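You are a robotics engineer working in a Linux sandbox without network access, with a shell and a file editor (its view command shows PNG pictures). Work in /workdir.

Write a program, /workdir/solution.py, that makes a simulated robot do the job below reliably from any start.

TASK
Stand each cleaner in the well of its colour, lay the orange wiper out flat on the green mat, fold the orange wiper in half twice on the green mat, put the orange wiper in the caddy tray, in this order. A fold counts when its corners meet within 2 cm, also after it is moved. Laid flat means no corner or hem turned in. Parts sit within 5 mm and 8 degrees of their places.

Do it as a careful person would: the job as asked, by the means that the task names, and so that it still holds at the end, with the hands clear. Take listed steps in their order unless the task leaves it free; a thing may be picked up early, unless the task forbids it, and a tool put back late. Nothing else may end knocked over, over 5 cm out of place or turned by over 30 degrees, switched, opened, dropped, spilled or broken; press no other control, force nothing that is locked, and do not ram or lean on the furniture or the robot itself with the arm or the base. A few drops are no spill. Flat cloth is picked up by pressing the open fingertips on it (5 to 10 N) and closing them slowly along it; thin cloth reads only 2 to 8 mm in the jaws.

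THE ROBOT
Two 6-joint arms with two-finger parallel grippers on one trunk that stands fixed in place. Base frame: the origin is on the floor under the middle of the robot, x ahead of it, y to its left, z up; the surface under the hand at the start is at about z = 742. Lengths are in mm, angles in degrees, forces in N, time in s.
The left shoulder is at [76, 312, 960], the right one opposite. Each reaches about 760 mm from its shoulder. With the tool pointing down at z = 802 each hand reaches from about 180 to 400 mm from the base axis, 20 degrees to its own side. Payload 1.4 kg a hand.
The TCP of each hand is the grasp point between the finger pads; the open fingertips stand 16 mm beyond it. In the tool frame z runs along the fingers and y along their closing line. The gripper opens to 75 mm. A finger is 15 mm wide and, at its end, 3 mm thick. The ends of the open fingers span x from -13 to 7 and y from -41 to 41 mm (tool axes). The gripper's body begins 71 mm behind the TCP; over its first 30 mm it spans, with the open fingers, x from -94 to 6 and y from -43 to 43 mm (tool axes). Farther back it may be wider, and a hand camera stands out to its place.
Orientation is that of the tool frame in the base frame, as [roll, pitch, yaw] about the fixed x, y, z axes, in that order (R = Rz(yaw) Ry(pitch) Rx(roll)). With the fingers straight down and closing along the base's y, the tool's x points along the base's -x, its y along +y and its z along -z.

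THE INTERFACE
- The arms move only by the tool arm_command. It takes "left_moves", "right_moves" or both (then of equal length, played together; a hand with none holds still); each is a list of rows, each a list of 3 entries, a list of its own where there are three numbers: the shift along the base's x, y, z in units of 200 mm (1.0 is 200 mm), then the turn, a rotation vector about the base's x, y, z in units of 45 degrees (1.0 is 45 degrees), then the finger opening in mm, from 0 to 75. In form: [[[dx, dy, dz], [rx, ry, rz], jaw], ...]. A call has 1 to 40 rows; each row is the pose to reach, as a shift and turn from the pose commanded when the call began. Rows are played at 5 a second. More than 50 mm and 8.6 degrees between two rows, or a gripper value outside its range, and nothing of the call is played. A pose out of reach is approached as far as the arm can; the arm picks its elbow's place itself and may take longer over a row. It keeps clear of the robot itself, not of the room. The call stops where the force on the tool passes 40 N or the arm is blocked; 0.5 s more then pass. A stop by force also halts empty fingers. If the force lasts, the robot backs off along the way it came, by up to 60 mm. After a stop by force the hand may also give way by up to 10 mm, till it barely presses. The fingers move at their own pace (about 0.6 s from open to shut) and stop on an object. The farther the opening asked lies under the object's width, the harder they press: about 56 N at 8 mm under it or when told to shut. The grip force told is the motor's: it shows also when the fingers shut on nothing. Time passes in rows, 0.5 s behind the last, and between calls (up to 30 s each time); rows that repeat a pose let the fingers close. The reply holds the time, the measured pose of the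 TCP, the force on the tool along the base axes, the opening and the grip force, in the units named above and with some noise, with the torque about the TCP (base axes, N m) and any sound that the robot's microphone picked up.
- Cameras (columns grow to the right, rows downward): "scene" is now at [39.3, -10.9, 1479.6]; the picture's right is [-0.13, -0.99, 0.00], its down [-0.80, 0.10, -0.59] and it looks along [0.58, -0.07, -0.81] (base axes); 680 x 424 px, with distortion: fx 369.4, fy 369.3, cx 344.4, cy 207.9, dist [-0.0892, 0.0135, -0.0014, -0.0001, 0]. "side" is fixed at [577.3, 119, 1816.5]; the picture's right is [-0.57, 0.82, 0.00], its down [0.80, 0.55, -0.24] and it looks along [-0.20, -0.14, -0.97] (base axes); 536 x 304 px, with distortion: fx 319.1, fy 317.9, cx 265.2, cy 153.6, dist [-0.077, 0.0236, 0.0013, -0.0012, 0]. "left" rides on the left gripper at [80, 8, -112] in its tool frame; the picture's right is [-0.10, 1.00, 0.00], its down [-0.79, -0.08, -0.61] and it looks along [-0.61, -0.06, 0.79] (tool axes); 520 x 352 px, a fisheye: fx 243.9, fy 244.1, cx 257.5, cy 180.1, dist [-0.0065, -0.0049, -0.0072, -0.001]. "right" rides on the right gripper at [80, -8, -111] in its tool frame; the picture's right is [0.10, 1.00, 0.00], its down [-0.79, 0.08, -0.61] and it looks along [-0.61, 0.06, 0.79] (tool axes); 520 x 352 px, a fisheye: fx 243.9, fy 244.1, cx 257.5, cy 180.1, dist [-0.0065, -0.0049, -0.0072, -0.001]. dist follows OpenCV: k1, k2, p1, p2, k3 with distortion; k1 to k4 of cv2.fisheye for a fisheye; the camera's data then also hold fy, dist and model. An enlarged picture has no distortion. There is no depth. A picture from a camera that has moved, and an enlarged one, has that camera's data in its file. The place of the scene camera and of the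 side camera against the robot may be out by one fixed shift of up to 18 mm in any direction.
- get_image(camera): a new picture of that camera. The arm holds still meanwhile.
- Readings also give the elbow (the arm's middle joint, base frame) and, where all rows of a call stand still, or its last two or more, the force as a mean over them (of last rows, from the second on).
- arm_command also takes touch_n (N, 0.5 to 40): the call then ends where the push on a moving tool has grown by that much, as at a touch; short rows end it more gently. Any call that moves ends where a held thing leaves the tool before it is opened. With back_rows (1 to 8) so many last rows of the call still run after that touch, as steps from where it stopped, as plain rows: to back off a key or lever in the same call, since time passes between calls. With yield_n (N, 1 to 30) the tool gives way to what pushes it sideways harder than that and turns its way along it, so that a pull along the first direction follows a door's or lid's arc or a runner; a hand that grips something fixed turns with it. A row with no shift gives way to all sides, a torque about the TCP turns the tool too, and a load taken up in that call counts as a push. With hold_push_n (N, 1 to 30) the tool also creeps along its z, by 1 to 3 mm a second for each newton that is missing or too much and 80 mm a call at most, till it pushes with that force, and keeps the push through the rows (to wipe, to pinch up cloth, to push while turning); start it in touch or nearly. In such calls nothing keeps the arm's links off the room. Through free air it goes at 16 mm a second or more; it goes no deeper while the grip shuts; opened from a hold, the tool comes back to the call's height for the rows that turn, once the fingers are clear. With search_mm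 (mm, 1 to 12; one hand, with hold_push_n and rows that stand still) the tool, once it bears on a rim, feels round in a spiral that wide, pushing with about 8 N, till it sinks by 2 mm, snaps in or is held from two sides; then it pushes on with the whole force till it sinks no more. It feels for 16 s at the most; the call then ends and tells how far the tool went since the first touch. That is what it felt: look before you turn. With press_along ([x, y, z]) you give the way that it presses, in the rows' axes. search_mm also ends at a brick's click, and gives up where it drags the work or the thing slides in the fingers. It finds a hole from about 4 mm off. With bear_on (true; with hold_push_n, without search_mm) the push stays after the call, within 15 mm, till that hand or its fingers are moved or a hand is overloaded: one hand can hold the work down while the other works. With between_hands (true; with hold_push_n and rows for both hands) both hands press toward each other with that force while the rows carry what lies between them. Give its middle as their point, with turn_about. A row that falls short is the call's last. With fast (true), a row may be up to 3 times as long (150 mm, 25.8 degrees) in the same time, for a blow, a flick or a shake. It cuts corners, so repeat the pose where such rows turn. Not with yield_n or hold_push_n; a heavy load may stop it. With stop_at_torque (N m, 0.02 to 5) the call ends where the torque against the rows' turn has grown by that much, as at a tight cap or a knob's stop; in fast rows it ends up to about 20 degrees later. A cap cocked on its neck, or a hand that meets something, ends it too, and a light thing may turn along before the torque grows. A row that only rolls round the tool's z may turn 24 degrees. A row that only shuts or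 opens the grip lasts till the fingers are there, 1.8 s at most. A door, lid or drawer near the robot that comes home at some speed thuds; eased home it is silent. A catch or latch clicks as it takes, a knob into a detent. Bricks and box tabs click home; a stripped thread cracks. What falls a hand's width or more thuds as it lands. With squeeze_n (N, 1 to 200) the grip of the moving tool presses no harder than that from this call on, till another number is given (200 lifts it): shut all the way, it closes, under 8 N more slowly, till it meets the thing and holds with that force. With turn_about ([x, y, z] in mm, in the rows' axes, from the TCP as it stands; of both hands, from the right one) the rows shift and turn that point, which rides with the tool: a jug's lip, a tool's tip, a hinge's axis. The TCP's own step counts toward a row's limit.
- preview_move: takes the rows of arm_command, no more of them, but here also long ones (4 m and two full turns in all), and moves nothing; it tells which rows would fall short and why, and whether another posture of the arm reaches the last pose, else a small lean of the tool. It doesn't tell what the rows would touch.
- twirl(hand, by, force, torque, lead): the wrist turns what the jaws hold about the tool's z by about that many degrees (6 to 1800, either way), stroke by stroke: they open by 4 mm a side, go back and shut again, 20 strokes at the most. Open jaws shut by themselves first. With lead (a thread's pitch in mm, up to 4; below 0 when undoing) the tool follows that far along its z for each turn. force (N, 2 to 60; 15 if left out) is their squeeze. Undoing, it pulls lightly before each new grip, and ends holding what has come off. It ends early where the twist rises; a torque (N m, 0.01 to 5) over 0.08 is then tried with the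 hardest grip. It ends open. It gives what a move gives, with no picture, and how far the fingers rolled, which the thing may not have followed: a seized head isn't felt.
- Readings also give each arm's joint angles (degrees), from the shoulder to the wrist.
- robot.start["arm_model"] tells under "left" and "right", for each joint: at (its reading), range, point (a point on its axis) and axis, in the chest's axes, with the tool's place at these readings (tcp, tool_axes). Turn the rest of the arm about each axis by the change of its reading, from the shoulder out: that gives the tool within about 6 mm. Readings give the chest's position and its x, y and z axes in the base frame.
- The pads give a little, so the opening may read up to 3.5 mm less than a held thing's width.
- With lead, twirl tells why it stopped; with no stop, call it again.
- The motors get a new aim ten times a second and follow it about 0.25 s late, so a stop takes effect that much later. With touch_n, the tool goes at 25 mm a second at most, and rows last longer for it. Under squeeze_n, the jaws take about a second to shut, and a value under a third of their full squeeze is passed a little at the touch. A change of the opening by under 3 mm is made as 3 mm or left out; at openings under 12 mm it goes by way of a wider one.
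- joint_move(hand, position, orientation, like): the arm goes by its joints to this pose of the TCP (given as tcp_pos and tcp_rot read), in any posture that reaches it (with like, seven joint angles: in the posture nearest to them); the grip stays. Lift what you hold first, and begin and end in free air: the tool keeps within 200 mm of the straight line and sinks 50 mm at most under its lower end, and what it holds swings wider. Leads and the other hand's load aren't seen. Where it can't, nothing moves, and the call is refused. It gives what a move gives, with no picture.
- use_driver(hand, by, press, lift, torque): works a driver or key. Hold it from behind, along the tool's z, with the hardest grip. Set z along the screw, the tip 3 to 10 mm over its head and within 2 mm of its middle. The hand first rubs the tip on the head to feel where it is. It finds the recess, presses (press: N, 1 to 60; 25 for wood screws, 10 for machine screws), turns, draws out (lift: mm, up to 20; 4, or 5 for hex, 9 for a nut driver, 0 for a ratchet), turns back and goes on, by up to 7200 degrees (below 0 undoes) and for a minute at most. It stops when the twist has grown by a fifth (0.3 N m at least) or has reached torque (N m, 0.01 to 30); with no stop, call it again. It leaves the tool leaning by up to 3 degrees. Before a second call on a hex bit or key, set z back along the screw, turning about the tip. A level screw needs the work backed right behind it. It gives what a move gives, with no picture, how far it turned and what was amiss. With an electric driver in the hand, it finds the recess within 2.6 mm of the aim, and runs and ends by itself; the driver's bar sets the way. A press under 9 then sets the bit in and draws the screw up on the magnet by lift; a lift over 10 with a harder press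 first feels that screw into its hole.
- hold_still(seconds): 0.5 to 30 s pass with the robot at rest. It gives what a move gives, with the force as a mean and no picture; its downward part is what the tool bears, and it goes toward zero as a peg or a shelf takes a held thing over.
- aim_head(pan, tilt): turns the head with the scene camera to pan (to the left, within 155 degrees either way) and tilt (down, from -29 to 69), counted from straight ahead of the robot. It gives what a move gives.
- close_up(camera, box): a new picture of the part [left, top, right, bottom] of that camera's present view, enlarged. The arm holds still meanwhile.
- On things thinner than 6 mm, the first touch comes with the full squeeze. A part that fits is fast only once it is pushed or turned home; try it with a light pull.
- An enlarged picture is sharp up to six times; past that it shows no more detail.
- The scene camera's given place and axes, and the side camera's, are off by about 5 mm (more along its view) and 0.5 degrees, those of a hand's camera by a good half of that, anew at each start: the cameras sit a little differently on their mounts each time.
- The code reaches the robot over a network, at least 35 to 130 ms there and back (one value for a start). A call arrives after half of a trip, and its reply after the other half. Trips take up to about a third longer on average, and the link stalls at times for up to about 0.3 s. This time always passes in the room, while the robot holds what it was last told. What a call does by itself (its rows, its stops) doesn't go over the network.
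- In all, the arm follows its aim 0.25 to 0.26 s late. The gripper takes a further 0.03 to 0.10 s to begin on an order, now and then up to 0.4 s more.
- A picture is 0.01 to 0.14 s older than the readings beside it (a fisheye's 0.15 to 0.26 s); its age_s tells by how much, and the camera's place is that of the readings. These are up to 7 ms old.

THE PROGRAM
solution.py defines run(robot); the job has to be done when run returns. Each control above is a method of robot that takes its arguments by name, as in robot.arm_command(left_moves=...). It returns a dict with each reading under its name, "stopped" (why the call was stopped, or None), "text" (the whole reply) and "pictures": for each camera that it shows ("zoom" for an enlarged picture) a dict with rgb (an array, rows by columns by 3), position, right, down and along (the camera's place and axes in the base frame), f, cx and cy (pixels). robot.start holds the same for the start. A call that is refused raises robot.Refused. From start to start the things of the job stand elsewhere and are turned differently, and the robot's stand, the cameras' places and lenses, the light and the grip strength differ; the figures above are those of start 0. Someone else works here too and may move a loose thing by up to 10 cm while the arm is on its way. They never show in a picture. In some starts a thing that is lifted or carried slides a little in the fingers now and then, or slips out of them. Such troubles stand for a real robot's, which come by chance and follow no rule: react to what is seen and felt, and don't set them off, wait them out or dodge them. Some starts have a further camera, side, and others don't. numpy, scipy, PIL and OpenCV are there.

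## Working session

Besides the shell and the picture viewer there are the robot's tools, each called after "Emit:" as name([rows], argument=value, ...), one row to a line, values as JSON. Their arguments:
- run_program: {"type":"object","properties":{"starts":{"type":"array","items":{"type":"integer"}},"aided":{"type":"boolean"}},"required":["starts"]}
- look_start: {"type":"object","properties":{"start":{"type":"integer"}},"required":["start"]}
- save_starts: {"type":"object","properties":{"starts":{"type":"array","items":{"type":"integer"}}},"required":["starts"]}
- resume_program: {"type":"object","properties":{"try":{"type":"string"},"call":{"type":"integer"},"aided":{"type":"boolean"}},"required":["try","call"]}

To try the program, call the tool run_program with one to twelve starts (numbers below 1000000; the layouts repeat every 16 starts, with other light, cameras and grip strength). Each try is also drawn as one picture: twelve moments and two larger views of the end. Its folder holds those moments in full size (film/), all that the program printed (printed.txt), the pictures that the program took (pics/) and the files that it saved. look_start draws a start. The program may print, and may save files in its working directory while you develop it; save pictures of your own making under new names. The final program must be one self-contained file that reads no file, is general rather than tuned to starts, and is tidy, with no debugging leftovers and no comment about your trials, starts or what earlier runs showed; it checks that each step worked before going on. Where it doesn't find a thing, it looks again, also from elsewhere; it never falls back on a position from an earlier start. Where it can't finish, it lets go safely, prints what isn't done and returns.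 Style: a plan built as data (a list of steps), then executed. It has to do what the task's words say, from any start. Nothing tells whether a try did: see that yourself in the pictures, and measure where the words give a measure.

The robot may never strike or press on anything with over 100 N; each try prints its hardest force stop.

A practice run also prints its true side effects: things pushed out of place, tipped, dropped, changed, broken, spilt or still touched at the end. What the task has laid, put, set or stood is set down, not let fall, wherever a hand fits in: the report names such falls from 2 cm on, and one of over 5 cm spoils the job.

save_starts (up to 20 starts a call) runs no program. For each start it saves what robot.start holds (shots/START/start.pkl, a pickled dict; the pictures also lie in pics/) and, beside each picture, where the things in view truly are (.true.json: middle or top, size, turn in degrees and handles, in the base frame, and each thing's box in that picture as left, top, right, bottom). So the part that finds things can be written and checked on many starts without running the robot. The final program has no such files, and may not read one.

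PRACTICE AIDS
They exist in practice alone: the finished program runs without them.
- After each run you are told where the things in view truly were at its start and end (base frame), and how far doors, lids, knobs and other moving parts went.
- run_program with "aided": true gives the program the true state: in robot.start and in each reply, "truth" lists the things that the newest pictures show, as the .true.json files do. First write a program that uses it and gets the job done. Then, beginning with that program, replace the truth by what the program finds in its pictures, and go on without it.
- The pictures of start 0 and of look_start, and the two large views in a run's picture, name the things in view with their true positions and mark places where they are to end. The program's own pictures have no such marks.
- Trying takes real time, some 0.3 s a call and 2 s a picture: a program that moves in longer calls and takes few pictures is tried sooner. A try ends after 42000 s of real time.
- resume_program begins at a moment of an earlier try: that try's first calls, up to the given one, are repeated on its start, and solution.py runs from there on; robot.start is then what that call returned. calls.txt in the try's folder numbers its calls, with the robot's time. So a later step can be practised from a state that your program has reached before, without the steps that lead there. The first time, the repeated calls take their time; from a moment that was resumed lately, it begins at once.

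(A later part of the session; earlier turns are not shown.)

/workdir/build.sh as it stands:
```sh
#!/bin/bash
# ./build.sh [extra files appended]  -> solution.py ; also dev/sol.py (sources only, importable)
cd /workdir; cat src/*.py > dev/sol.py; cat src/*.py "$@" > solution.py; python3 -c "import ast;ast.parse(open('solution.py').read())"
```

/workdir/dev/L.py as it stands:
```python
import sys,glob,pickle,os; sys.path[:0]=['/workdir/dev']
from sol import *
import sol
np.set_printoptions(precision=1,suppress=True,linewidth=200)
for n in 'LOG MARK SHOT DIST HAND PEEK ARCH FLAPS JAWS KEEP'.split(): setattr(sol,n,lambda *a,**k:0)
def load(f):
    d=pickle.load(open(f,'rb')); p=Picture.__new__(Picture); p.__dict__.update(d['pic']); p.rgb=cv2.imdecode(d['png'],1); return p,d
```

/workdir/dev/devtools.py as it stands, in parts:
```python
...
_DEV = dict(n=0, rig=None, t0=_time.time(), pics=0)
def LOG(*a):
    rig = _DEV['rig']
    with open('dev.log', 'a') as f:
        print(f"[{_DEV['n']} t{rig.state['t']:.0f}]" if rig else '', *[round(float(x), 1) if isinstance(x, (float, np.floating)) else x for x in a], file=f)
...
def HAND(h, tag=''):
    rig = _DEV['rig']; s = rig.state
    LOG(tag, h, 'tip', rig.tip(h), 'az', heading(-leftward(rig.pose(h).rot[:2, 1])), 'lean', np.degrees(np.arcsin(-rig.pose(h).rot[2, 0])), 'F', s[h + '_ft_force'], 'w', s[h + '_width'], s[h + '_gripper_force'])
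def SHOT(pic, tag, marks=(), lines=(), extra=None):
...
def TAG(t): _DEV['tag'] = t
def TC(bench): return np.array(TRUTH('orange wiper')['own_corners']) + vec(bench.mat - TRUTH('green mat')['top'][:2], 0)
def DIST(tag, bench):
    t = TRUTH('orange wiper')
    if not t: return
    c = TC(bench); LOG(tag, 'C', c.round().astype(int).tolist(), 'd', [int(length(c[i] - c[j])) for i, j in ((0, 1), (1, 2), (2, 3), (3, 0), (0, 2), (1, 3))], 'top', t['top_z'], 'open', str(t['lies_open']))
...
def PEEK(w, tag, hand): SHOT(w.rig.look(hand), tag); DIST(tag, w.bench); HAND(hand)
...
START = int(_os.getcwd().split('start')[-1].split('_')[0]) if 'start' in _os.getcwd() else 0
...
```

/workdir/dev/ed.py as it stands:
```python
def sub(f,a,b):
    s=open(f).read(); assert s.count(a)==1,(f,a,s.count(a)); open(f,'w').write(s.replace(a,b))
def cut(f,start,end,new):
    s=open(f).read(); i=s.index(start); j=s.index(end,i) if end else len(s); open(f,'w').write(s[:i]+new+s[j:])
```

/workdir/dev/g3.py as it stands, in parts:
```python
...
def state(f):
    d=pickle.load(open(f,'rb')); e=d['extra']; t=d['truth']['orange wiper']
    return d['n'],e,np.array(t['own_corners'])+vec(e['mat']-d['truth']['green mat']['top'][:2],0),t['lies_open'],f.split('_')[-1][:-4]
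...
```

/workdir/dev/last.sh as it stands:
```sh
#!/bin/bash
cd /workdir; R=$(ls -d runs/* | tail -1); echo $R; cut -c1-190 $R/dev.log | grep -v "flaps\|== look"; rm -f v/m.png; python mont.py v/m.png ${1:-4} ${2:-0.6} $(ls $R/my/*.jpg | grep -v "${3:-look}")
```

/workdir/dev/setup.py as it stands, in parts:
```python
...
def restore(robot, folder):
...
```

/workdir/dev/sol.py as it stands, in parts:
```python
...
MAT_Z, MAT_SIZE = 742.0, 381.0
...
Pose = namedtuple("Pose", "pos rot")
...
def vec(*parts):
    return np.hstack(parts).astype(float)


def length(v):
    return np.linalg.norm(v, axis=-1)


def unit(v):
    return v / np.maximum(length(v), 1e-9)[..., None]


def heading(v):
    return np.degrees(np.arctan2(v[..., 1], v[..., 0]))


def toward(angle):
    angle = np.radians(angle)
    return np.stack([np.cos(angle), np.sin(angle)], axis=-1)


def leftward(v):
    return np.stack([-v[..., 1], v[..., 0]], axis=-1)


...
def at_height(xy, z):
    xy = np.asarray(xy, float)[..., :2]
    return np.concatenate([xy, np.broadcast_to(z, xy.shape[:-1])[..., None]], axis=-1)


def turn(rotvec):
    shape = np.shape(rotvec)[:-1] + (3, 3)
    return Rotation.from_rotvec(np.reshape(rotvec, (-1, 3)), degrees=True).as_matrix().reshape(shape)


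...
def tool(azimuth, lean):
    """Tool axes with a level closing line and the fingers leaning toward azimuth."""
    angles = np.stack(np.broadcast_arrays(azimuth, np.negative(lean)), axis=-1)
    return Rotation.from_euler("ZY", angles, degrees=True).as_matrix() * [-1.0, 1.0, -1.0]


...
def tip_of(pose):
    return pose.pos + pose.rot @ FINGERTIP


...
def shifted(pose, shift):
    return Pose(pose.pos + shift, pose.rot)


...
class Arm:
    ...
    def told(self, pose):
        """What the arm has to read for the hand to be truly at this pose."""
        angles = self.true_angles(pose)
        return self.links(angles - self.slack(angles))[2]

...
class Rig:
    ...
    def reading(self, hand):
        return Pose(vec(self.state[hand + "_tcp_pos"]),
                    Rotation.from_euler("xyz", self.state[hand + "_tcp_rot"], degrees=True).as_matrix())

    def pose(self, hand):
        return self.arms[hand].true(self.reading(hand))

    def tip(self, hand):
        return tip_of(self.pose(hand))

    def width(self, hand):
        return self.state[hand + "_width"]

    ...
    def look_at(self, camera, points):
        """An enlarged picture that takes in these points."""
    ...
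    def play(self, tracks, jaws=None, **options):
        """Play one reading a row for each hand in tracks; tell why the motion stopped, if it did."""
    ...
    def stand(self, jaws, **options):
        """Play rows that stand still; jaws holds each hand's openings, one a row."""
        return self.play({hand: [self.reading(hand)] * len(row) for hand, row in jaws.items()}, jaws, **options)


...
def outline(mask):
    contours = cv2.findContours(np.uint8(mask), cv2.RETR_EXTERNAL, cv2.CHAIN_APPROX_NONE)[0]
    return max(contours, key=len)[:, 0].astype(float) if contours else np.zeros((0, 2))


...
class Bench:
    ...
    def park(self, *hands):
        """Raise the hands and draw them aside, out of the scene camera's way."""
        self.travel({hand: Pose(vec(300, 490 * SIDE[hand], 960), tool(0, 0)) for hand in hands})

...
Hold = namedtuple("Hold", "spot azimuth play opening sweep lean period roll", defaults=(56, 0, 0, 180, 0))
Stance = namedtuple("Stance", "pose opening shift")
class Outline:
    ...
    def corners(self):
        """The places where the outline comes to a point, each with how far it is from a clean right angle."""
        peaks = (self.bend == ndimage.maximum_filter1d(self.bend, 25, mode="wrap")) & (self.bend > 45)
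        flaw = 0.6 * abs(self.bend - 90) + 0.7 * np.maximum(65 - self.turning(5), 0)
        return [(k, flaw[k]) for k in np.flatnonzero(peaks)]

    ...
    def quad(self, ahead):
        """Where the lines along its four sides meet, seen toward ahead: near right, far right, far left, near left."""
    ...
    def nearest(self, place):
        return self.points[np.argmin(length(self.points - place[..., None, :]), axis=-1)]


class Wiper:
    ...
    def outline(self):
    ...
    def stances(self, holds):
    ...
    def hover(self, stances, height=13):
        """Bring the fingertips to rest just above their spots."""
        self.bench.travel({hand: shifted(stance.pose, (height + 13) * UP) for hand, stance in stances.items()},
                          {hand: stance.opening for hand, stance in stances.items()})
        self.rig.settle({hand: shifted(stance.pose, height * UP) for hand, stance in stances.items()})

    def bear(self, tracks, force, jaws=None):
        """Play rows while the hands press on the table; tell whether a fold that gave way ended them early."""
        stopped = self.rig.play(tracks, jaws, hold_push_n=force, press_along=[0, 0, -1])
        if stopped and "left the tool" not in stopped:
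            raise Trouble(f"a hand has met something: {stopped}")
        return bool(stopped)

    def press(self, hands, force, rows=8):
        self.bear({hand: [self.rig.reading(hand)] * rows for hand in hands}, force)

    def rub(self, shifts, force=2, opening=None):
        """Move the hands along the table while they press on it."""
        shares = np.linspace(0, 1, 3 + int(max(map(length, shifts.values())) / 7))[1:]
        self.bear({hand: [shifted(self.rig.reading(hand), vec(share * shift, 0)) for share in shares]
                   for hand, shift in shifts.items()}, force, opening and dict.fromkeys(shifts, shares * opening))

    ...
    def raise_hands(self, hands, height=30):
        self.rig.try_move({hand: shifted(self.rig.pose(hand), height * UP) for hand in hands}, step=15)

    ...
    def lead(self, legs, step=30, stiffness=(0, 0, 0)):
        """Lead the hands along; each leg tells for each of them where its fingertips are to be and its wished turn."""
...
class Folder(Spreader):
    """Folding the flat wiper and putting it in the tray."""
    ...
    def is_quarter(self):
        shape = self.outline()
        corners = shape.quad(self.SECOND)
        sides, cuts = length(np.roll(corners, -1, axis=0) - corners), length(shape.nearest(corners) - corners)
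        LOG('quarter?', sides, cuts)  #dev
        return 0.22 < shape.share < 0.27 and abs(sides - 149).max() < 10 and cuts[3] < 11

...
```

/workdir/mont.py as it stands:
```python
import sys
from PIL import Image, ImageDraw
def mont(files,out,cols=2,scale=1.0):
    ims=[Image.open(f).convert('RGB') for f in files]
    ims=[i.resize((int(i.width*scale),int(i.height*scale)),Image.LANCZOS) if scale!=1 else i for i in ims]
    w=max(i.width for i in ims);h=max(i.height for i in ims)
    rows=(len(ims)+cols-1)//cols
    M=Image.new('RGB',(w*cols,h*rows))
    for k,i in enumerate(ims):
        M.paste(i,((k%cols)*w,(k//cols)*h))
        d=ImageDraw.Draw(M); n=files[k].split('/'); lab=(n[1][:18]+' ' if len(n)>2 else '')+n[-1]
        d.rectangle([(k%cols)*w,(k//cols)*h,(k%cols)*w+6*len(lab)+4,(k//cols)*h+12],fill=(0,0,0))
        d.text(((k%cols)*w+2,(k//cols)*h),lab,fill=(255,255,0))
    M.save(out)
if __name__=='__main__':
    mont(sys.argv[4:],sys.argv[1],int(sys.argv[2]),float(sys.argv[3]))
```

View /workdir/v/m.png

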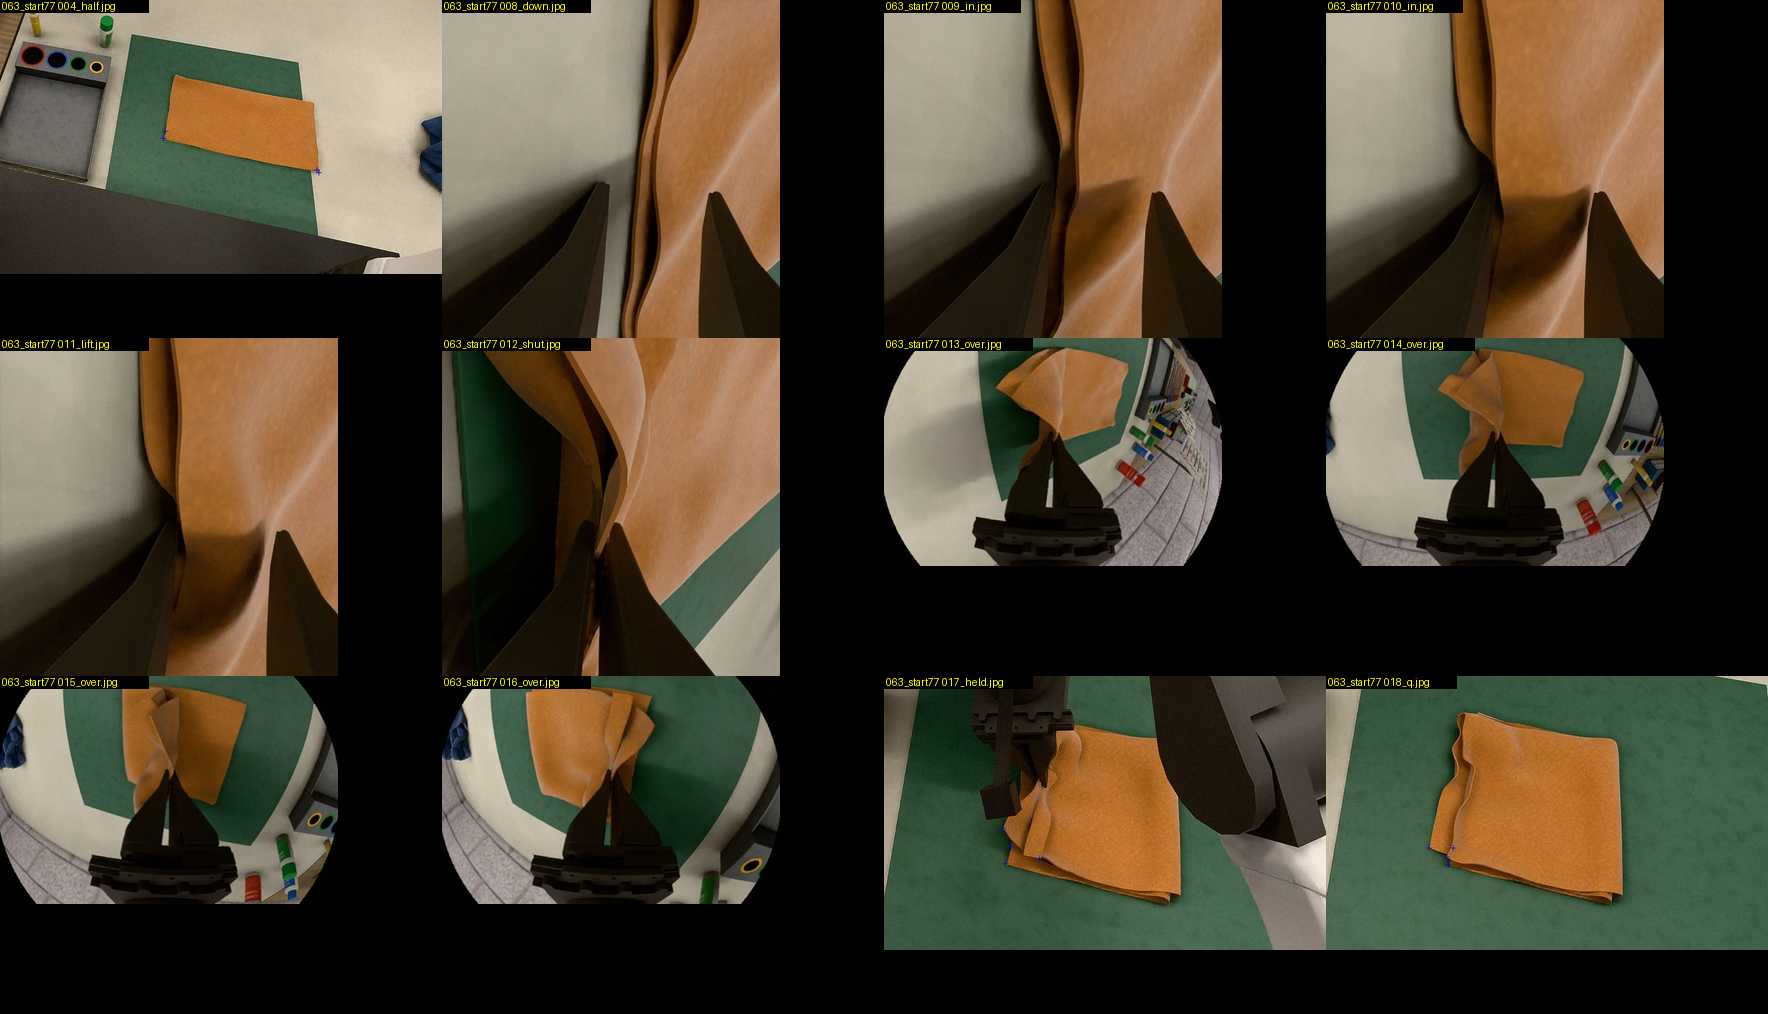

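```bash
cd /workdir/dev && cat > r_.py <<'E'
from L import *
R=set()
for f in glob.glob('/workdir/runs/0[456]*/my/*.pkl'):
    d=pickle.load(open(f,'rb')); t=d.get('truth',{})
    if 'orange wiper' in t and 'green mat' in t:
        m=np.array(t['green mat']['top'])
        for c in np.array(t['orange wiper']['own_corners']):
            o=abs(c-m)[:2].max()-190.5
            if c[2]<745 and -6<o<26: R.add((o,c[2],c[0],c[1]))
R=np.array(sorted(R))
for o in np.unique(R[:,0]): print(o,(R[R[:,0]==o,1]-740).astype(int).tolist())
E
python r_.py
```

```text
-5.5 [3, 3, 3, 3, 3, 3, 3, 3, 3, 3, 3, 3, 3, 3, 3, 3, 3, 4, 4, 4]
-4.5 [3, 3, 3, 3, 3, 3, 3, 3, 3, 3, 4]
-3.5 [3, 3, 3, 3, 3, 3, 3, 3, 3, 3, 3, 3, 4, 4]
-2.5 [3, 3, 3, 3, 3, 3, 3, 3, 3, 3, 3, 4]
-1.5 [3, 3, 3, 3, 3, 3, 3, 3, 3, 3]
-0.5 [3, 3, 3, 3, 3, 3, 3, 3, 3, 3, 3, 4, 4]
0.5 [1, 1, 3, 3, 3, 3, 3, 3, 3, 3, 3, 4, 4, 4, 4]
1.5 [1, 1, 3, 3, 3]
2.5 [2, 3, 3, 3, 3, 4]
3.5 [1, 1, 1, 1, 2, 2, 3, 3, 3]
4.5 [1, 1, 2, 3, 3, 4]
5.5 [1, 1, 1, 1, 1, 2, 2, 4]
6.5 [1, 1, 2, 2, 3, 4]
7.5 [1, 1, 1, 2, 2, 2, 3, 3, 3, 3, 4, 4, 4]
8.5 [1, 1, 1, 2, 3, 3]
9.5 [1, 1, 1, 1, 1, 1, 2, 3, 3, 3]
10.5 [1, 1, 3]
11.5 [1, 3, 3, 3, 3, 4, 4, 4, 4]
12.5 [1, 1, 1, 1, 1, 3]
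13.5 [1, 1, 1, 1, 1, 2, 2, 3]
14.5 [1, 1, 1, 1, 2]
15.5 [1, 1, 1, 1]
16.5 [1, 1, 1, 1, 1, 1, 2, 4]
17.5 [1, 1, 1, 3]
18.5 [1, 1, 4, 4, 4]
19.5 [1, 1]
20.5 [1, 1, 1, 1, 1, 1, 1, 4, 4]
21.5 [1, 1, 1, 1, 2, 2]
22.5 [1, 2, 4]
23.5 [1, 1, 2]
24.5 [1]
```

```bash
cd /workdir && cat > dev/expW.py <<'E'

def ROLL(h): return np.degrees(np.arcsin(_DEV['rig'].pose(h).rot[2, 1]))
def ZOOM(w, tag, place, r=125): SHOT(w.rig.look_at('scene', at_height(place + r * toward(np.arange(4) * 90), 750)), tag, marks=TC(w.bench)); DIST(tag, w.bench)
def scoop(self, TH=54, OPEN=28, F=3, floor=MAT_Z):
    rig, bench, h = self.rig, self.bench, 'right'
    shape = self.outline(); corners = shape.quad(0); ZOOM(self, 'nose', corners[1], 50)
    end, goal = (near + 0.5 * (far - near) for near, far in (corners[:2], corners[:1:-1]))
    along = unit(goal - end); aside = unit(corners[1] - corners[0]); half = length(corners[1] - end)
    rot = lambda th: turn(vec(-th * leftward(along), 0)) @ tool(heading(along) - 90, 0)
    lip = lambda w: vec(0, -w / 2, 16)
    def now(): return rig.pose(h).pos + rig.pose(h).rot @ lip(rig.width(h))
    def at(ahead, z, th, w, far=0): return Pose(at_height(end + ahead * along + far * aside, z) - rot(th) @ lip(w), rot(th))
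    def show(tag):
        LOG(tag, 'lip', (now()[:2] - end) @ along, (now()[:2] - end) @ aside, now()[2], 'roll', ROLL(h), 'F', rig.state[h + '_ft_force'], 'w', rig.width(h))
        SHOT(rig.look_at(h, now() + 45 * np.vstack([np.eye(3), -np.eye(3)])), tag); DIST(tag, bench)
    self.hover({h: Stance(at(-10, floor + 2, TH, OPEN, half - 2), OPEN, 0)}, 13); self.press([h], F); show('down')
    for ahead, far in ((6, half - 2), (16, half - 2), (19, half - 25), (20, half - 50), (21, 0)):
        for _ in range(2):
            miss = end + ahead * along + far * aside - now()[:2]
            if length(miss) > 2: self.rub({h: miss + unit(miss)}, F)
        show('in')
    rig.play({h: [rig.arms[h].told(at(22, MAT_Z + 12, TH, w)) for w in (21, 14, 7, 0, 0)]}, {h: [21, 14, 7, 0, 0]}); show('shut')
    return end, goal, along, at, show
def run2(robot):
    rig, bench, _ = restore(robot, f'/workdir/runs/059_start{START}'); self = Folder(bench); h = 'right'
    end, goal, along, at, show = scoop(self)
    L = length(goal - end)
    for ahead, height, th in ((60, 75, 35), (L / 2, 110, 5), (L - 60, 75, -15), (L - 16, 24, -25)):
        p = at(ahead, MAT_Z + height, th, 0)
        self.lead([{h: Pose(tip_of(p), p.rot)}], 16, self.HEM)
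    PEEK(self, 'over', h); ZOOM(self, 'held', goal - 70 * along); LOG('roll', ROLL(h))
    rig.stand({h: [16]})
    p = at(L + 12, MAT_Z + 22, -15, 0); self.lead([{h: Pose(tip_of(p), p.rot)}], 10)
    self.raise_hands([h], 45); bench.park(h); ZOOM(self, 'q', goal - 70 * along)
    TAG('look'); self.is_quarter()
E
./build.sh dev/devtools.py dev/setup.py dev/expW.py
```

```text
(no output)
```

Emit:
resume_program(try="060_start77", call=102, aided=true)

```text
start 77: the program ran to its end; ended at 244 s after 38 calls; force stops 0; side effects: none; picture: runs/064_start77/film.png
truly, at the start (base frame, mm): contact cleaner can middle [674.0, 68.0, 802.0], turned -38.0 degrees; alcohol bottle middle [613.0, 153.0, 790.0], turned 20.0 degrees; swab tube middle [512.0, 53.0, 785.0], turned 20.0 degrees; grease pen middle [504.0, 214.0, 795.0], turned -81.0 degrees; orange wiper middle [313.0, -187.0, 757.0], its own corners [[402.0, -110.0, 745.0], [382.0, -196.0, 743.0], [289.0, -248.0, 743.0], [199.0, -129.0, 743.0]], 36% lying open; green mat top [360.0, -195.0, 742.0], turned 90.0 degrees; caddy tray top [294.0, 130.0, 744.0], turned 90.0 degrees; blue lead middle [294.0, 433.0, 743.0]; brown lead middle [294.0, 535.0, 743.0]; black lead middle [294.0, 331.0, 743.0]; blue plug middle [422.0, 457.0, 746.0], turned -90.0 degrees; blue plug middle [422.0, 409.0, 746.0], turned -90.0 degrees; brown plug middle [422.0, 511.0, 746.0], turned -90.0 degrees; black plug middle [422.0, 355.0, 746.0], turned -90.0 degrees; brown plug middle [422.0, 559.0, 746.0], turned -90.0 degrees; black plug middle [422.0, 307.0, 746.0], turned -90.0 degrees
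truly, at the end (base frame, mm): contact cleaner can middle [674.0, 68.0, 802.0], turned -38.0 degrees; alcohol bottle middle [613.0, 153.0, 790.0], turned 20.0 degrees; swab tube middle [512.0, 53.0, 785.0], turned 20.0 degrees; grease pen middle [504.0, 214.0, 795.0], turned -81.0 degrees; orange wiper middle [385.0, -111.0, 750.0], its own corners [[341.0, -22.0, 744.0], [343.0, -29.0, 743.0], [304.0, -123.0, 743.0], [314.0, -136.0, 746.0]], 28% lying open; green mat top [360.0, -195.0, 742.0], turned 90.0 degrees; caddy tray top [294.0, 130.0, 744.0], turned 90.0 degrees; blue lead middle [294.0, 433.0, 743.0]; brown lead middle [294.0, 535.0, 743.0]; blue plug middle [422.0, 457.0, 746.0], turned -90.0 degrees; brown plug middle [422.0, 511.0, 746.0], turned -90.0 degrees; blue plug middle [422.0, 409.0, 746.0], turned -90.0 degrees; brown plug middle [422.0, 559.0, 746.0], turned -90.0 degrees; black lead middle [294.0, 331.0, 743.0]; black plug middle [422.0, 355.0, 746.0], turned -90.0 degrees; blue work t-shirt middle [374.0, -716.0, 786.0], its own corners (two of the hem, then the upper outer ends) [[473.0, -759.0, 742.0], [440.0, -740.0, 741.0], [471.0, -676.0, 770.0], [470.0, -691.0, 744.0]], the middle of its top edge [315.0, -695.0, 819.0], 12% lying open
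```

```bash
cd /workdir && dev/last.sh 4 0.65 | tail -28
```

```text
runs/064_start77
[2 t205] nose C [[335, -14, 743], [341, -21, 743], [326, -318, 743], [327, -309, 746]] d [9, 297, 9, 295, 304, 288] top 757.0 open 0.5
[7 t213] down lip -7.3 72.6 745.4 roll 54.8 F [-2.2, 0.4, 4.6] w 27.0
[8 t213] down C [[335, -14, 743], [341, -21, 743], [326, -318, 743], [327, -309, 746]] d [9, 297, 9, 295, 304, 288] top 757.0 open 0.5
[10 t216] in lip 8.1 72.9 745.2 roll 54.4 F [-4.1, -2.9, 5.9] w 27.0
[11 t216] in C [[335, -14, 743], [341, -21, 743], [326, -318, 743], [327, -309, 746]] d [9, 297, 9, 295, 304, 288] top 757.0 open 0.5
[12 t217] in lip 17.0 73.6 745.4 roll 54.6 F [2.4, -8.6, 6.8] w 27.0
[13 t217] in C [[335, -14, 743], [341, -21, 743], [326, -318, 743], [327, -309, 746]] d [9, 297, 9, 295, 304, 288] top 757.0 open 0.5
[15 t221] in lip 22.9 52.0 745.3 roll 56.5 F [6.7, -2.5, 4.9] w 27.0
[16 t221] in C [[335, -14, 743], [341, -21, 743], [326, -318, 743], [327, -309, 747]] d [9, 297, 9, 295, 304, 288] top 764.0 open 0.5
[18 t223] in lip 20.4 22.2 745.4 roll 57.3 F [5.8, -1.5, 6.2] w 26.7
[19 t223] in C [[335, -14, 743], [341, -21, 743], [326, -318, 743], [327, -309, 746]] d [9, 297, 9, 295, 304, 288] top 771.0 open 0.47
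[20 t225] in lip 21.1 1.0 745.5 roll 57.2 F [6.5, -3.8, 6.8] w 26.7
[21 t225] in C [[337, -14, 744], [341, -21, 743], [326, -318, 743], [325, -308, 746]] d [8, 297, 10, 294, 304, 287] top 773.0 open 0.44
[22 t227] shut lip 21.6 -14.1 752.4 roll 52.9 F [-1.1, 2.2, 3.8] w 2.1
[23 t227] shut C [[342, -14, 744], [344, -21, 743], [325, -317, 744], [317, -305, 746]] d [7, 296, 14, 292, 303, 285] top 777.0 open 0.4
[28 t236] over C [[343, -14, 744], [344, -21, 743], [305, -115, 743], [314, -127, 746]] d [7, 101, 15, 116, 107, 110] top 786.0 open 0.27
[28 t236]  right tip [405.4 -39.5 769. ] az -1.8 lean -0.0 F [-3.2, -2.8, 1.0] w 2.1 57.4
[29 t236] held C [[343, -14, 744], [344, -21, 743], [305, -115, 743], [314, -127, 746]] d [7, 101, 15, 116, 107, 110] top 786.0 open 0.27
[29 t236] roll -15.5
[34 t244] q C [[342, -14, 744], [344, -21, 743], [305, -115, 743], [315, -128, 746]] d [7, 101, 16, 117, 107, 110] top 785.0 open 0.28
[35 t244] quarter? [123.  147.5 174.9 171.2] [ 2.   1.9  0.1 24.2]
```

View /workdir/v/m.png

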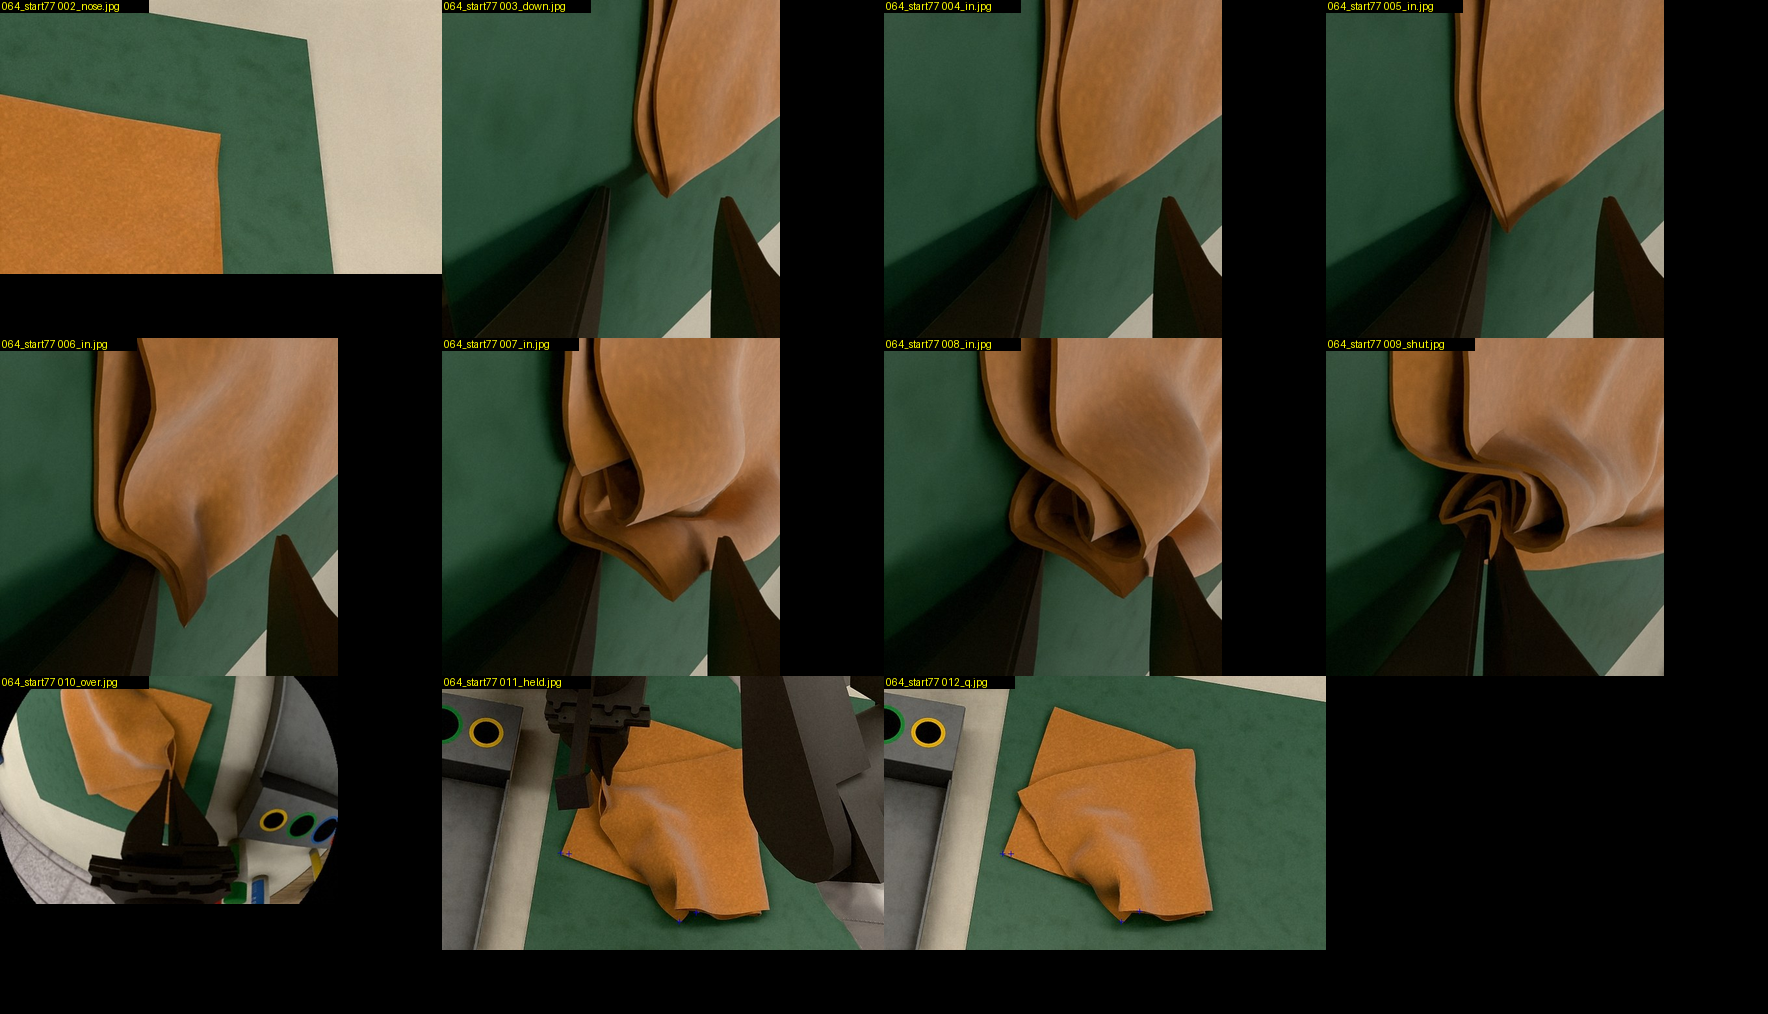

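```bash
cd /workdir && cd dev && python - <<'E'
from ed import *
cut('expW.py',"    for ahead, far in ((6, half - 2)","    return end, goal","""    for ahead, far, look in ((16, half - 2, 0), (17, half - 30, 1), (-8, half - 30, 1), (-8, -8, 1), (10, -8, 1), (22, -8, 1)):
        for _ in range(2):
            miss = end + ahead * along + far * aside - now()[:2]
            if length(miss) > 2: self.rub({h: miss + unit(miss)}, F)
        if look: show('in')
    rig.play({h: [rig.arms[h].told(at(22, MAT_Z + 10, TH, w, -8)) for w in (21, 14, 7, 0, 0)]}, {h: [21, 14, 7, 0, 0]}); show('shut')
""")
sub('expW.py',"; ZOOM(self, 'nose', corners[1], 50)","")
E
cd ..; ./build.sh dev/devtools.py dev/setup.py dev/expW.py
```

```text
(no output)
```

Emit:
resume_program(try="060_start77", call=102, aided=true)

```text
start 77: the program ran to its end; ended at 251 s after 41 calls; force stops 0; side effects: none; picture: runs/065_start77/film.png
truly, at the start (base frame, mm): contact cleaner can middle [674.0, 68.0, 802.0], turned -38.0 degrees; alcohol bottle middle [613.0, 153.0, 790.0], turned 20.0 degrees; swab tube middle [512.0, 53.0, 785.0], turned 20.0 degrees; grease pen middle [504.0, 214.0, 795.0], turned -81.0 degrees; orange wiper middle [313.0, -187.0, 757.0], its own corners [[402.0, -110.0, 745.0], [382.0, -196.0, 743.0], [289.0, -248.0, 743.0], [199.0, -129.0, 743.0]], 36% lying open; green mat top [360.0, -195.0, 742.0], turned 90.0 degrees; caddy tray top [294.0, 130.0, 744.0], turned 90.0 degrees; blue lead middle [294.0, 433.0, 743.0]; brown lead middle [294.0, 535.0, 743.0]; black lead middle [294.0, 331.0, 743.0]; blue plug middle [422.0, 457.0, 746.0], turned -90.0 degrees; blue plug middle [422.0, 409.0, 746.0], turned -90.0 degrees; brown plug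 middle [422.0, 511.0, 746.0], turned -90.0 degrees; black plug middle [422.0, 355.0, 746.0], turned -90.0 degrees; brown plug middle [422.0, 559.0, 746.0], turned -90.0 degrees; black plug middle [422.0, 307.0, 746.0], turned -90.0 degrees
truly, at the end (base frame, mm): contact cleaner can middle [674.0, 68.0, 802.0], turned -38.0 degrees; alcohol bottle middle [613.0, 153.0, 790.0], turned 20.0 degrees; swab tube middle [512.0, 53.0, 785.0], turned 20.0 degrees; grease pen middle [504.0, 214.0, 795.0], turned -81.0 degrees; orange wiper middle [402.0, -101.0, 746.0], its own corners [[334.0, -23.0, 744.0], [340.0, -29.0, 743.0], [351.0, -28.0, 750.0], [348.0, -25.0, 749.0]], 27% lying open; green mat top [360.0, -195.0, 742.0], turned 90.0 degrees; caddy tray top [294.0, 130.0, 744.0], turned 90.0 degrees; blue lead middle [294.0, 433.0, 743.0]; brown lead middle [294.0, 535.0, 743.0]; blue plug middle [422.0, 457.0, 746.0], turned -90.0 degrees; brown plug middle [422.0, 511.0, 746.0], turned -90.0 degrees; blue plug middle [422.0, 409.0, 746.0], turned -90.0 degrees; brown plug middle [422.0, 559.0, 746.0], turned -90.0 degrees; black lead middle [294.0, 331.0, 743.0]; black plug middle [422.0, 355.0, 746.0], turned -90.0 degrees; blue work t-shirt middle [374.0, -716.0, 786.0], its own corners (two of the hem, then the upper outer ends) [[473.0, -759.0, 742.0], [440.0, -740.0, 741.0], [471.0, -676.0, 770.0], [470.0, -691.0, 744.0]], the middle of its top edge [315.0, -695.0, 819.0], 12% lying open
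```

```bash
cd /workdir && dev/last.sh 5 0.6 | tail -28 | grep -v " in C"
```

```text
runs/065_start77
[6 t213] down lip -7.4 74.0 745.4 roll 54.5 F [-3.3, 1.6, 4.4] w 27.0
[7 t213] down C [[335, -14, 743], [341, -21, 743], [326, -318, 743], [327, -309, 746]] d [9, 297, 9, 295, 304, 288] top 757.0 open 0.5
[11 t219] in lip 20.5 44.7 745.6 roll 56.6 F [6.1, -1.4, 3.5] w 26.7
[14 t223] in lip -8.3 39.0 745.7 roll 56.5 F [-5.3, 3.0, 3.9] w 27.0
[17 t227] in lip -9.5 -10.7 745.7 roll 57.0 F [5.3, -4.2, 6.9] w 26.7
[20 t230] in lip 10.9 -16.0 746.5 roll 54.7 F [-3.5, -0.4, 3.8] w 27.0
[23 t232] in lip 23.2 -6.9 746.7 roll 54.1 F [-1.4, -5.0, 5.9] w 27.0
[25 t234] shut lip 26.1 -2.8 751.9 roll 54.9 F [-1.1, 2.7, 4.0] w 2.1
[26 t234] shut C [[336, -15, 743], [341, -21, 743], [346, -315, 743], [344, -308, 745]] d [7, 294, 7, 293, 300, 287] top 764.0 open 0.48
[31 t243] over C [[336, -15, 743], [341, -21, 743], [363, -25, 777], [360, -23, 777]] d [7, 40, 3, 42, 44, 39] top 777.0 open 0.27
[31 t243]  right tip [406.2 -38.3 768.5] az -1.9 lean -0.1 F [-5.1, -5.0, 0.6] w 2.1 57.7
[32 t243] held C [[336, -15, 743], [341, -21, 743], [363, -25, 777], [360, -23, 777]] d [7, 40, 3, 42, 44, 39] top 777.0 open 0.27
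[32 t243] roll -15.6
[37 t251] q C [[335, -15, 744], [341, -21, 743], [352, -20, 750], [349, -17, 749]] d [8, 13, 4, 15, 18, 10] top 762.0 open 0.27
[38 t251] quarter? [145.1 159.5 151.1 147.6] [0.9 8.5 1.5 5.5]
```

View /workdir/v/m.png

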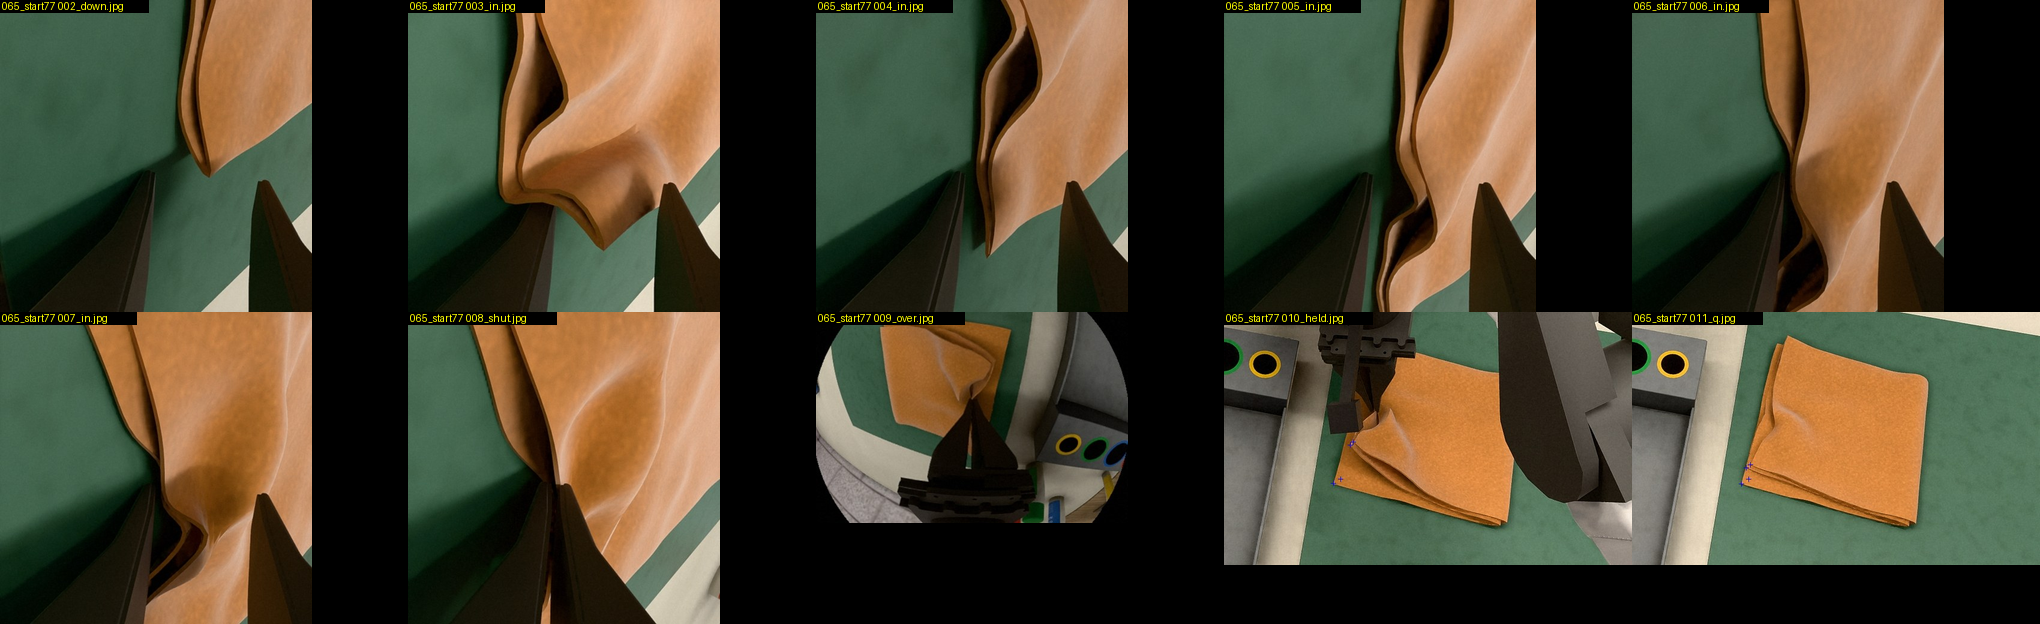

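```bash
cd /workdir && tail -4 runs/065_start77/calls.txt && cat > dev/expX.py <<'E'

def ROLL(h): return np.degrees(np.arcsin(_DEV['rig'].pose(h).rot[2, 1]))
def ZOOM(w, tag, place, r=125): SHOT(w.rig.look_at('scene', at_height(place + r * toward(np.arange(4) * 90), 750)), tag, marks=TC(w.bench)); DIST(tag, w.bench)
def run2(robot):
    rig, bench, _ = restore(robot, f'/workdir/runs/059_start{START}'); self = Folder(bench); h = 'left'
    shape = self.outline(); corners = shape.quad(0)
    end = shape.nearest(corners[:2].mean(axis=0)); along = leftward(unit(corners[1] - corners[0])); way = vec(along, 0)
    DEPTH, OPEN, F = 26, 36, 4
    hold = Hold(end + (DEPTH - OPEN / 2) * along, heading(along) - 90, 3, OPEN, sweep=1, period=360, roll=12)
    stance = self.stances({h: hold})[h]
    self.hover({h: stance}, 20); self.press([h], F)
    inner = lambda: (rig.tip(h)[:2] - end) @ along + rig.width(h) / 2
    LOG('down', inner(), ROLL(h)); HAND(h)
    extra = 6
    for jaw in (29, 22, 15, 10):
        shift = (rig.width(h) - jaw) / 2 + np.clip(DEPTH - inner(), -5, 5) + extra; extra = 0
        self.bear({h: [shifted(rig.reading(h), way * shift * s) for s in (.7, 1, 1)]}, F, {h: [jaw + 3.5, jaw, jaw]})
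        LOG('step', shift, 'inner', inner(), 'roll', ROLL(h))
        if jaw in (22, 10): SHOT(rig.look_at(h, rig.tip(h) + 50 * np.vstack([np.eye(3), -np.eye(3)])), 'sweep'); DIST('sweep', bench)
    self.bear({h: [rig.reading(h)] * 3}, F, {h: [0, 0, 0]})
    self.raise_hands([h]); PEEK(self, 'up', h)
    tray = bench.tray[0]
    def leg(place, height, tilt=0): return {h: Pose(at_height(place, MAT_Z + height), turn([-tilt, 0, 0]) @ tool(0, 0))}
    self.lead([leg(end + 60 * along, 90), leg(end + 110 * along, 150), leg(tray + [0, -270], 150)], 20, self.HEM); PEEK(self, 'hang', h); ZOOM(self, 'hang', tray + [40, -290], 150)
    for left, height, tilt in ((-250, 118, 0), (-200, 80, 10), (-125, 50, 25), (-35, 48, 30), (25, 30, 30), (62, 16, 20)):
        self.lead([leg(tray + [0, left], height, tilt)], 16, self.HEM)
        if left in (-200, -35, 62): PEEK(self, 'tow', h)
    rig.stand({h: [18]})
    self.lead([leg(tray + [0, 76], 30, 10), leg(tray + [0, 76], 70, 0)], 12)
    bench.park(h); ZOOM(self, 'tray', tray)
E
./build.sh dev/devtools.py dev/setup.py dev/expX.py
```

```text
140 247.2 s arm_command
141 250.7 s arm_command
142 250.8 s close_up
143 251.0 s close_up
```

Emit:
resume_program(try="065_start77", call=141, aided=true)

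```text
start 77: the program ran to its end; ended at 295 s after 32 calls; force stops 0; side effects: none; picture: runs/066_start77/film.png
truly, at the start (base frame, mm): contact cleaner can middle [674.0, 68.0, 802.0], turned -38.0 degrees; alcohol bottle middle [613.0, 153.0, 790.0], turned 20.0 degrees; swab tube middle [512.0, 53.0, 785.0], turned 20.0 degrees; grease pen middle [504.0, 214.0, 795.0], turned -81.0 degrees; orange wiper middle [313.0, -187.0, 757.0], its own corners [[402.0, -110.0, 745.0], [382.0, -196.0, 743.0], [289.0, -248.0, 743.0], [199.0, -129.0, 743.0]], 36% lying open; green mat top [360.0, -195.0, 742.0], turned 90.0 degrees; caddy tray top [294.0, 130.0, 744.0], turned 90.0 degrees; blue lead middle [294.0, 433.0, 743.0]; brown lead middle [294.0, 535.0, 743.0]; black lead middle [294.0, 331.0, 743.0]; blue plug middle [422.0, 457.0, 746.0], turned -90.0 degrees; blue plug middle [422.0, 409.0, 746.0], turned -90.0 degrees; brown plug middle [422.0, 511.0, 746.0], turned -90.0 degrees; black plug middle [422.0, 355.0, 746.0], turned -90.0 degrees; brown plug middle [422.0, 559.0, 746.0], turned -90.0 degrees; black plug middle [422.0, 307.0, 746.0], turned -90.0 degrees
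truly, at the end (base frame, mm): contact cleaner can middle [674.0, 68.0, 802.0], turned -38.0 degrees; alcohol bottle middle [613.0, 153.0, 790.0], turned 20.0 degrees; swab tube middle [512.0, 53.0, 785.0], turned 20.0 degrees; grease pen middle [504.0, 214.0, 795.0], turned -81.0 degrees; orange wiper middle [270.0, 141.0, 753.0], its own corners [[246.0, 72.0, 750.0], [210.0, 79.0, 762.0], [194.0, 125.0, 772.0], [195.0, 98.0, 767.0]], 25% lying open; green mat top [360.0, -195.0, 742.0], turned 90.0 degrees; caddy tray top [294.0, 130.0, 744.0], turned 90.0 degrees; brown lead middle [294.0, 535.0, 743.0]; blue lead middle [294.0, 433.0, 743.0]; brown plug middle [422.0, 511.0, 746.0], turned -90.0 degrees; blue plug middle [422.0, 457.0, 746.0], turned -90.0 degrees; brown plug middle [422.0, 559.0, 746.0], turned -90.0 degrees; blue plug middle [422.0, 409.0, 746.0], turned -90.0 degrees; black lead middle [294.0, 331.0, 743.0]; black plug middle [422.0, 355.0, 746.0], turned -90.0 degrees; blue work t-shirt middle [374.0, -716.0, 786.0], its own corners (two of the hem, then the upper outer ends) [[473.0, -759.0, 742.0], [440.0, -740.0, 741.0], [471.0, -676.0, 770.0], [470.0, -691.0, 744.0]], the middle of its top edge [315.0, -695.0, 819.0], 12% lying open
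```

```bash
cd /workdir && dev/last.sh 5 0.6 | tail -28 | grep -v " in C"
```

```text
runs/066_start77
[4 t259] down 28.1 12.0
[4 t259]  left tip [ 401.  -160.4  750.2] az -16.5 lean 34.1 F [-2.0, 1.2, 7.1] w 36.0 0.0
[5 t260] step 7.4 inner 24.7 roll 11.0
[6 t262] step 4.7 inner 22.8 roll 10.4
[7 t262] sweep C [[335, -15, 744], [341, -21, 743], [350, -23, 750], [349, -17, 749]] d [8, 11, 6, 15, 18, 10] top 765.0 open 0.27
[8 t264] step 6.8 inner 21.3 roll 9.5
[9 t265] step 6.6 inner 25.6 roll 9.4
[10 t265] sweep C [[335, -16, 744], [341, -21, 743], [348, -25, 749], [348, -19, 748]] d [7, 10, 6, 13, 16, 8] top 765.0 open 0.25
[13 t273] up C [[335, -15, 744], [341, -21, 743], [351, -21, 750], [348, -18, 749]] d [8, 12, 4, 14, 18, 9] top 784.0 open 0.22
[13 t273]  left tip [ 402.7 -134.6  766.5] az -16.4 lean 34.2 F [0.4, -0.4, -1.6] w 3.3 20.4
[15 t278] hang C [[242, -154, 781], [242, -202, 791], [229, -143, 803], [229, -137, 784]] d [49, 61, 19, 21, 27, 66] top 934.0 open 0.11
[15 t278]  left tip [ 294.3 -133.8  894.7] az -0.5 lean -0.2 F [-2.4, 4.3, -1.3] w 3.0 20.2
[16 t278] hang C [[238, -153, 782], [250, -203, 790], [227, -142, 804], [226, -135, 784]] d [52, 66, 21, 21, 26, 72] top 933.0 open 0.11
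[19 t281] tow C [[243, -129, 743], [260, -170, 749], [212, -12, 744], [208, -53, 743]] d [44, 165, 41, 83, 121, 128] top 859.0 open 0.17
[19 t281]  left tip [295.2 -61.7 820.3] az 0.4 lean 0.1 F [3.0, -3.8, -0.3] w 3.0 19.9
[22 t286] tow C [[249, -6, 745], [214, -3, 749], [182, 43, 767], [188, 23, 751]] d [35, 58, 26, 67, 85, 36] top 840.0 open 0.21
[22 t286]  left tip [293.9 101.6 789.9] az -0.1 lean 0.3 F [2.4, -1.3, -0.9] w 3.0 20.0
[25 t289] tow C [[247, 80, 750], [212, 87, 762], [194, 131, 772], [197, 105, 767]] d [37, 48, 26, 58, 76, 23] top 812.0 open 0.21
[25 t289]  left tip [294.7 196.4 758.9] az 0.2 lean -0.3 F [0.2, -0.6, 1.1] w 3.0 20.2
[29 t295] tray C [[247, 80, 750], [211, 87, 762], [195, 133, 772], [196, 106, 767]] d [38, 49, 27, 59, 77, 24] top 777.0 open 0.25
```

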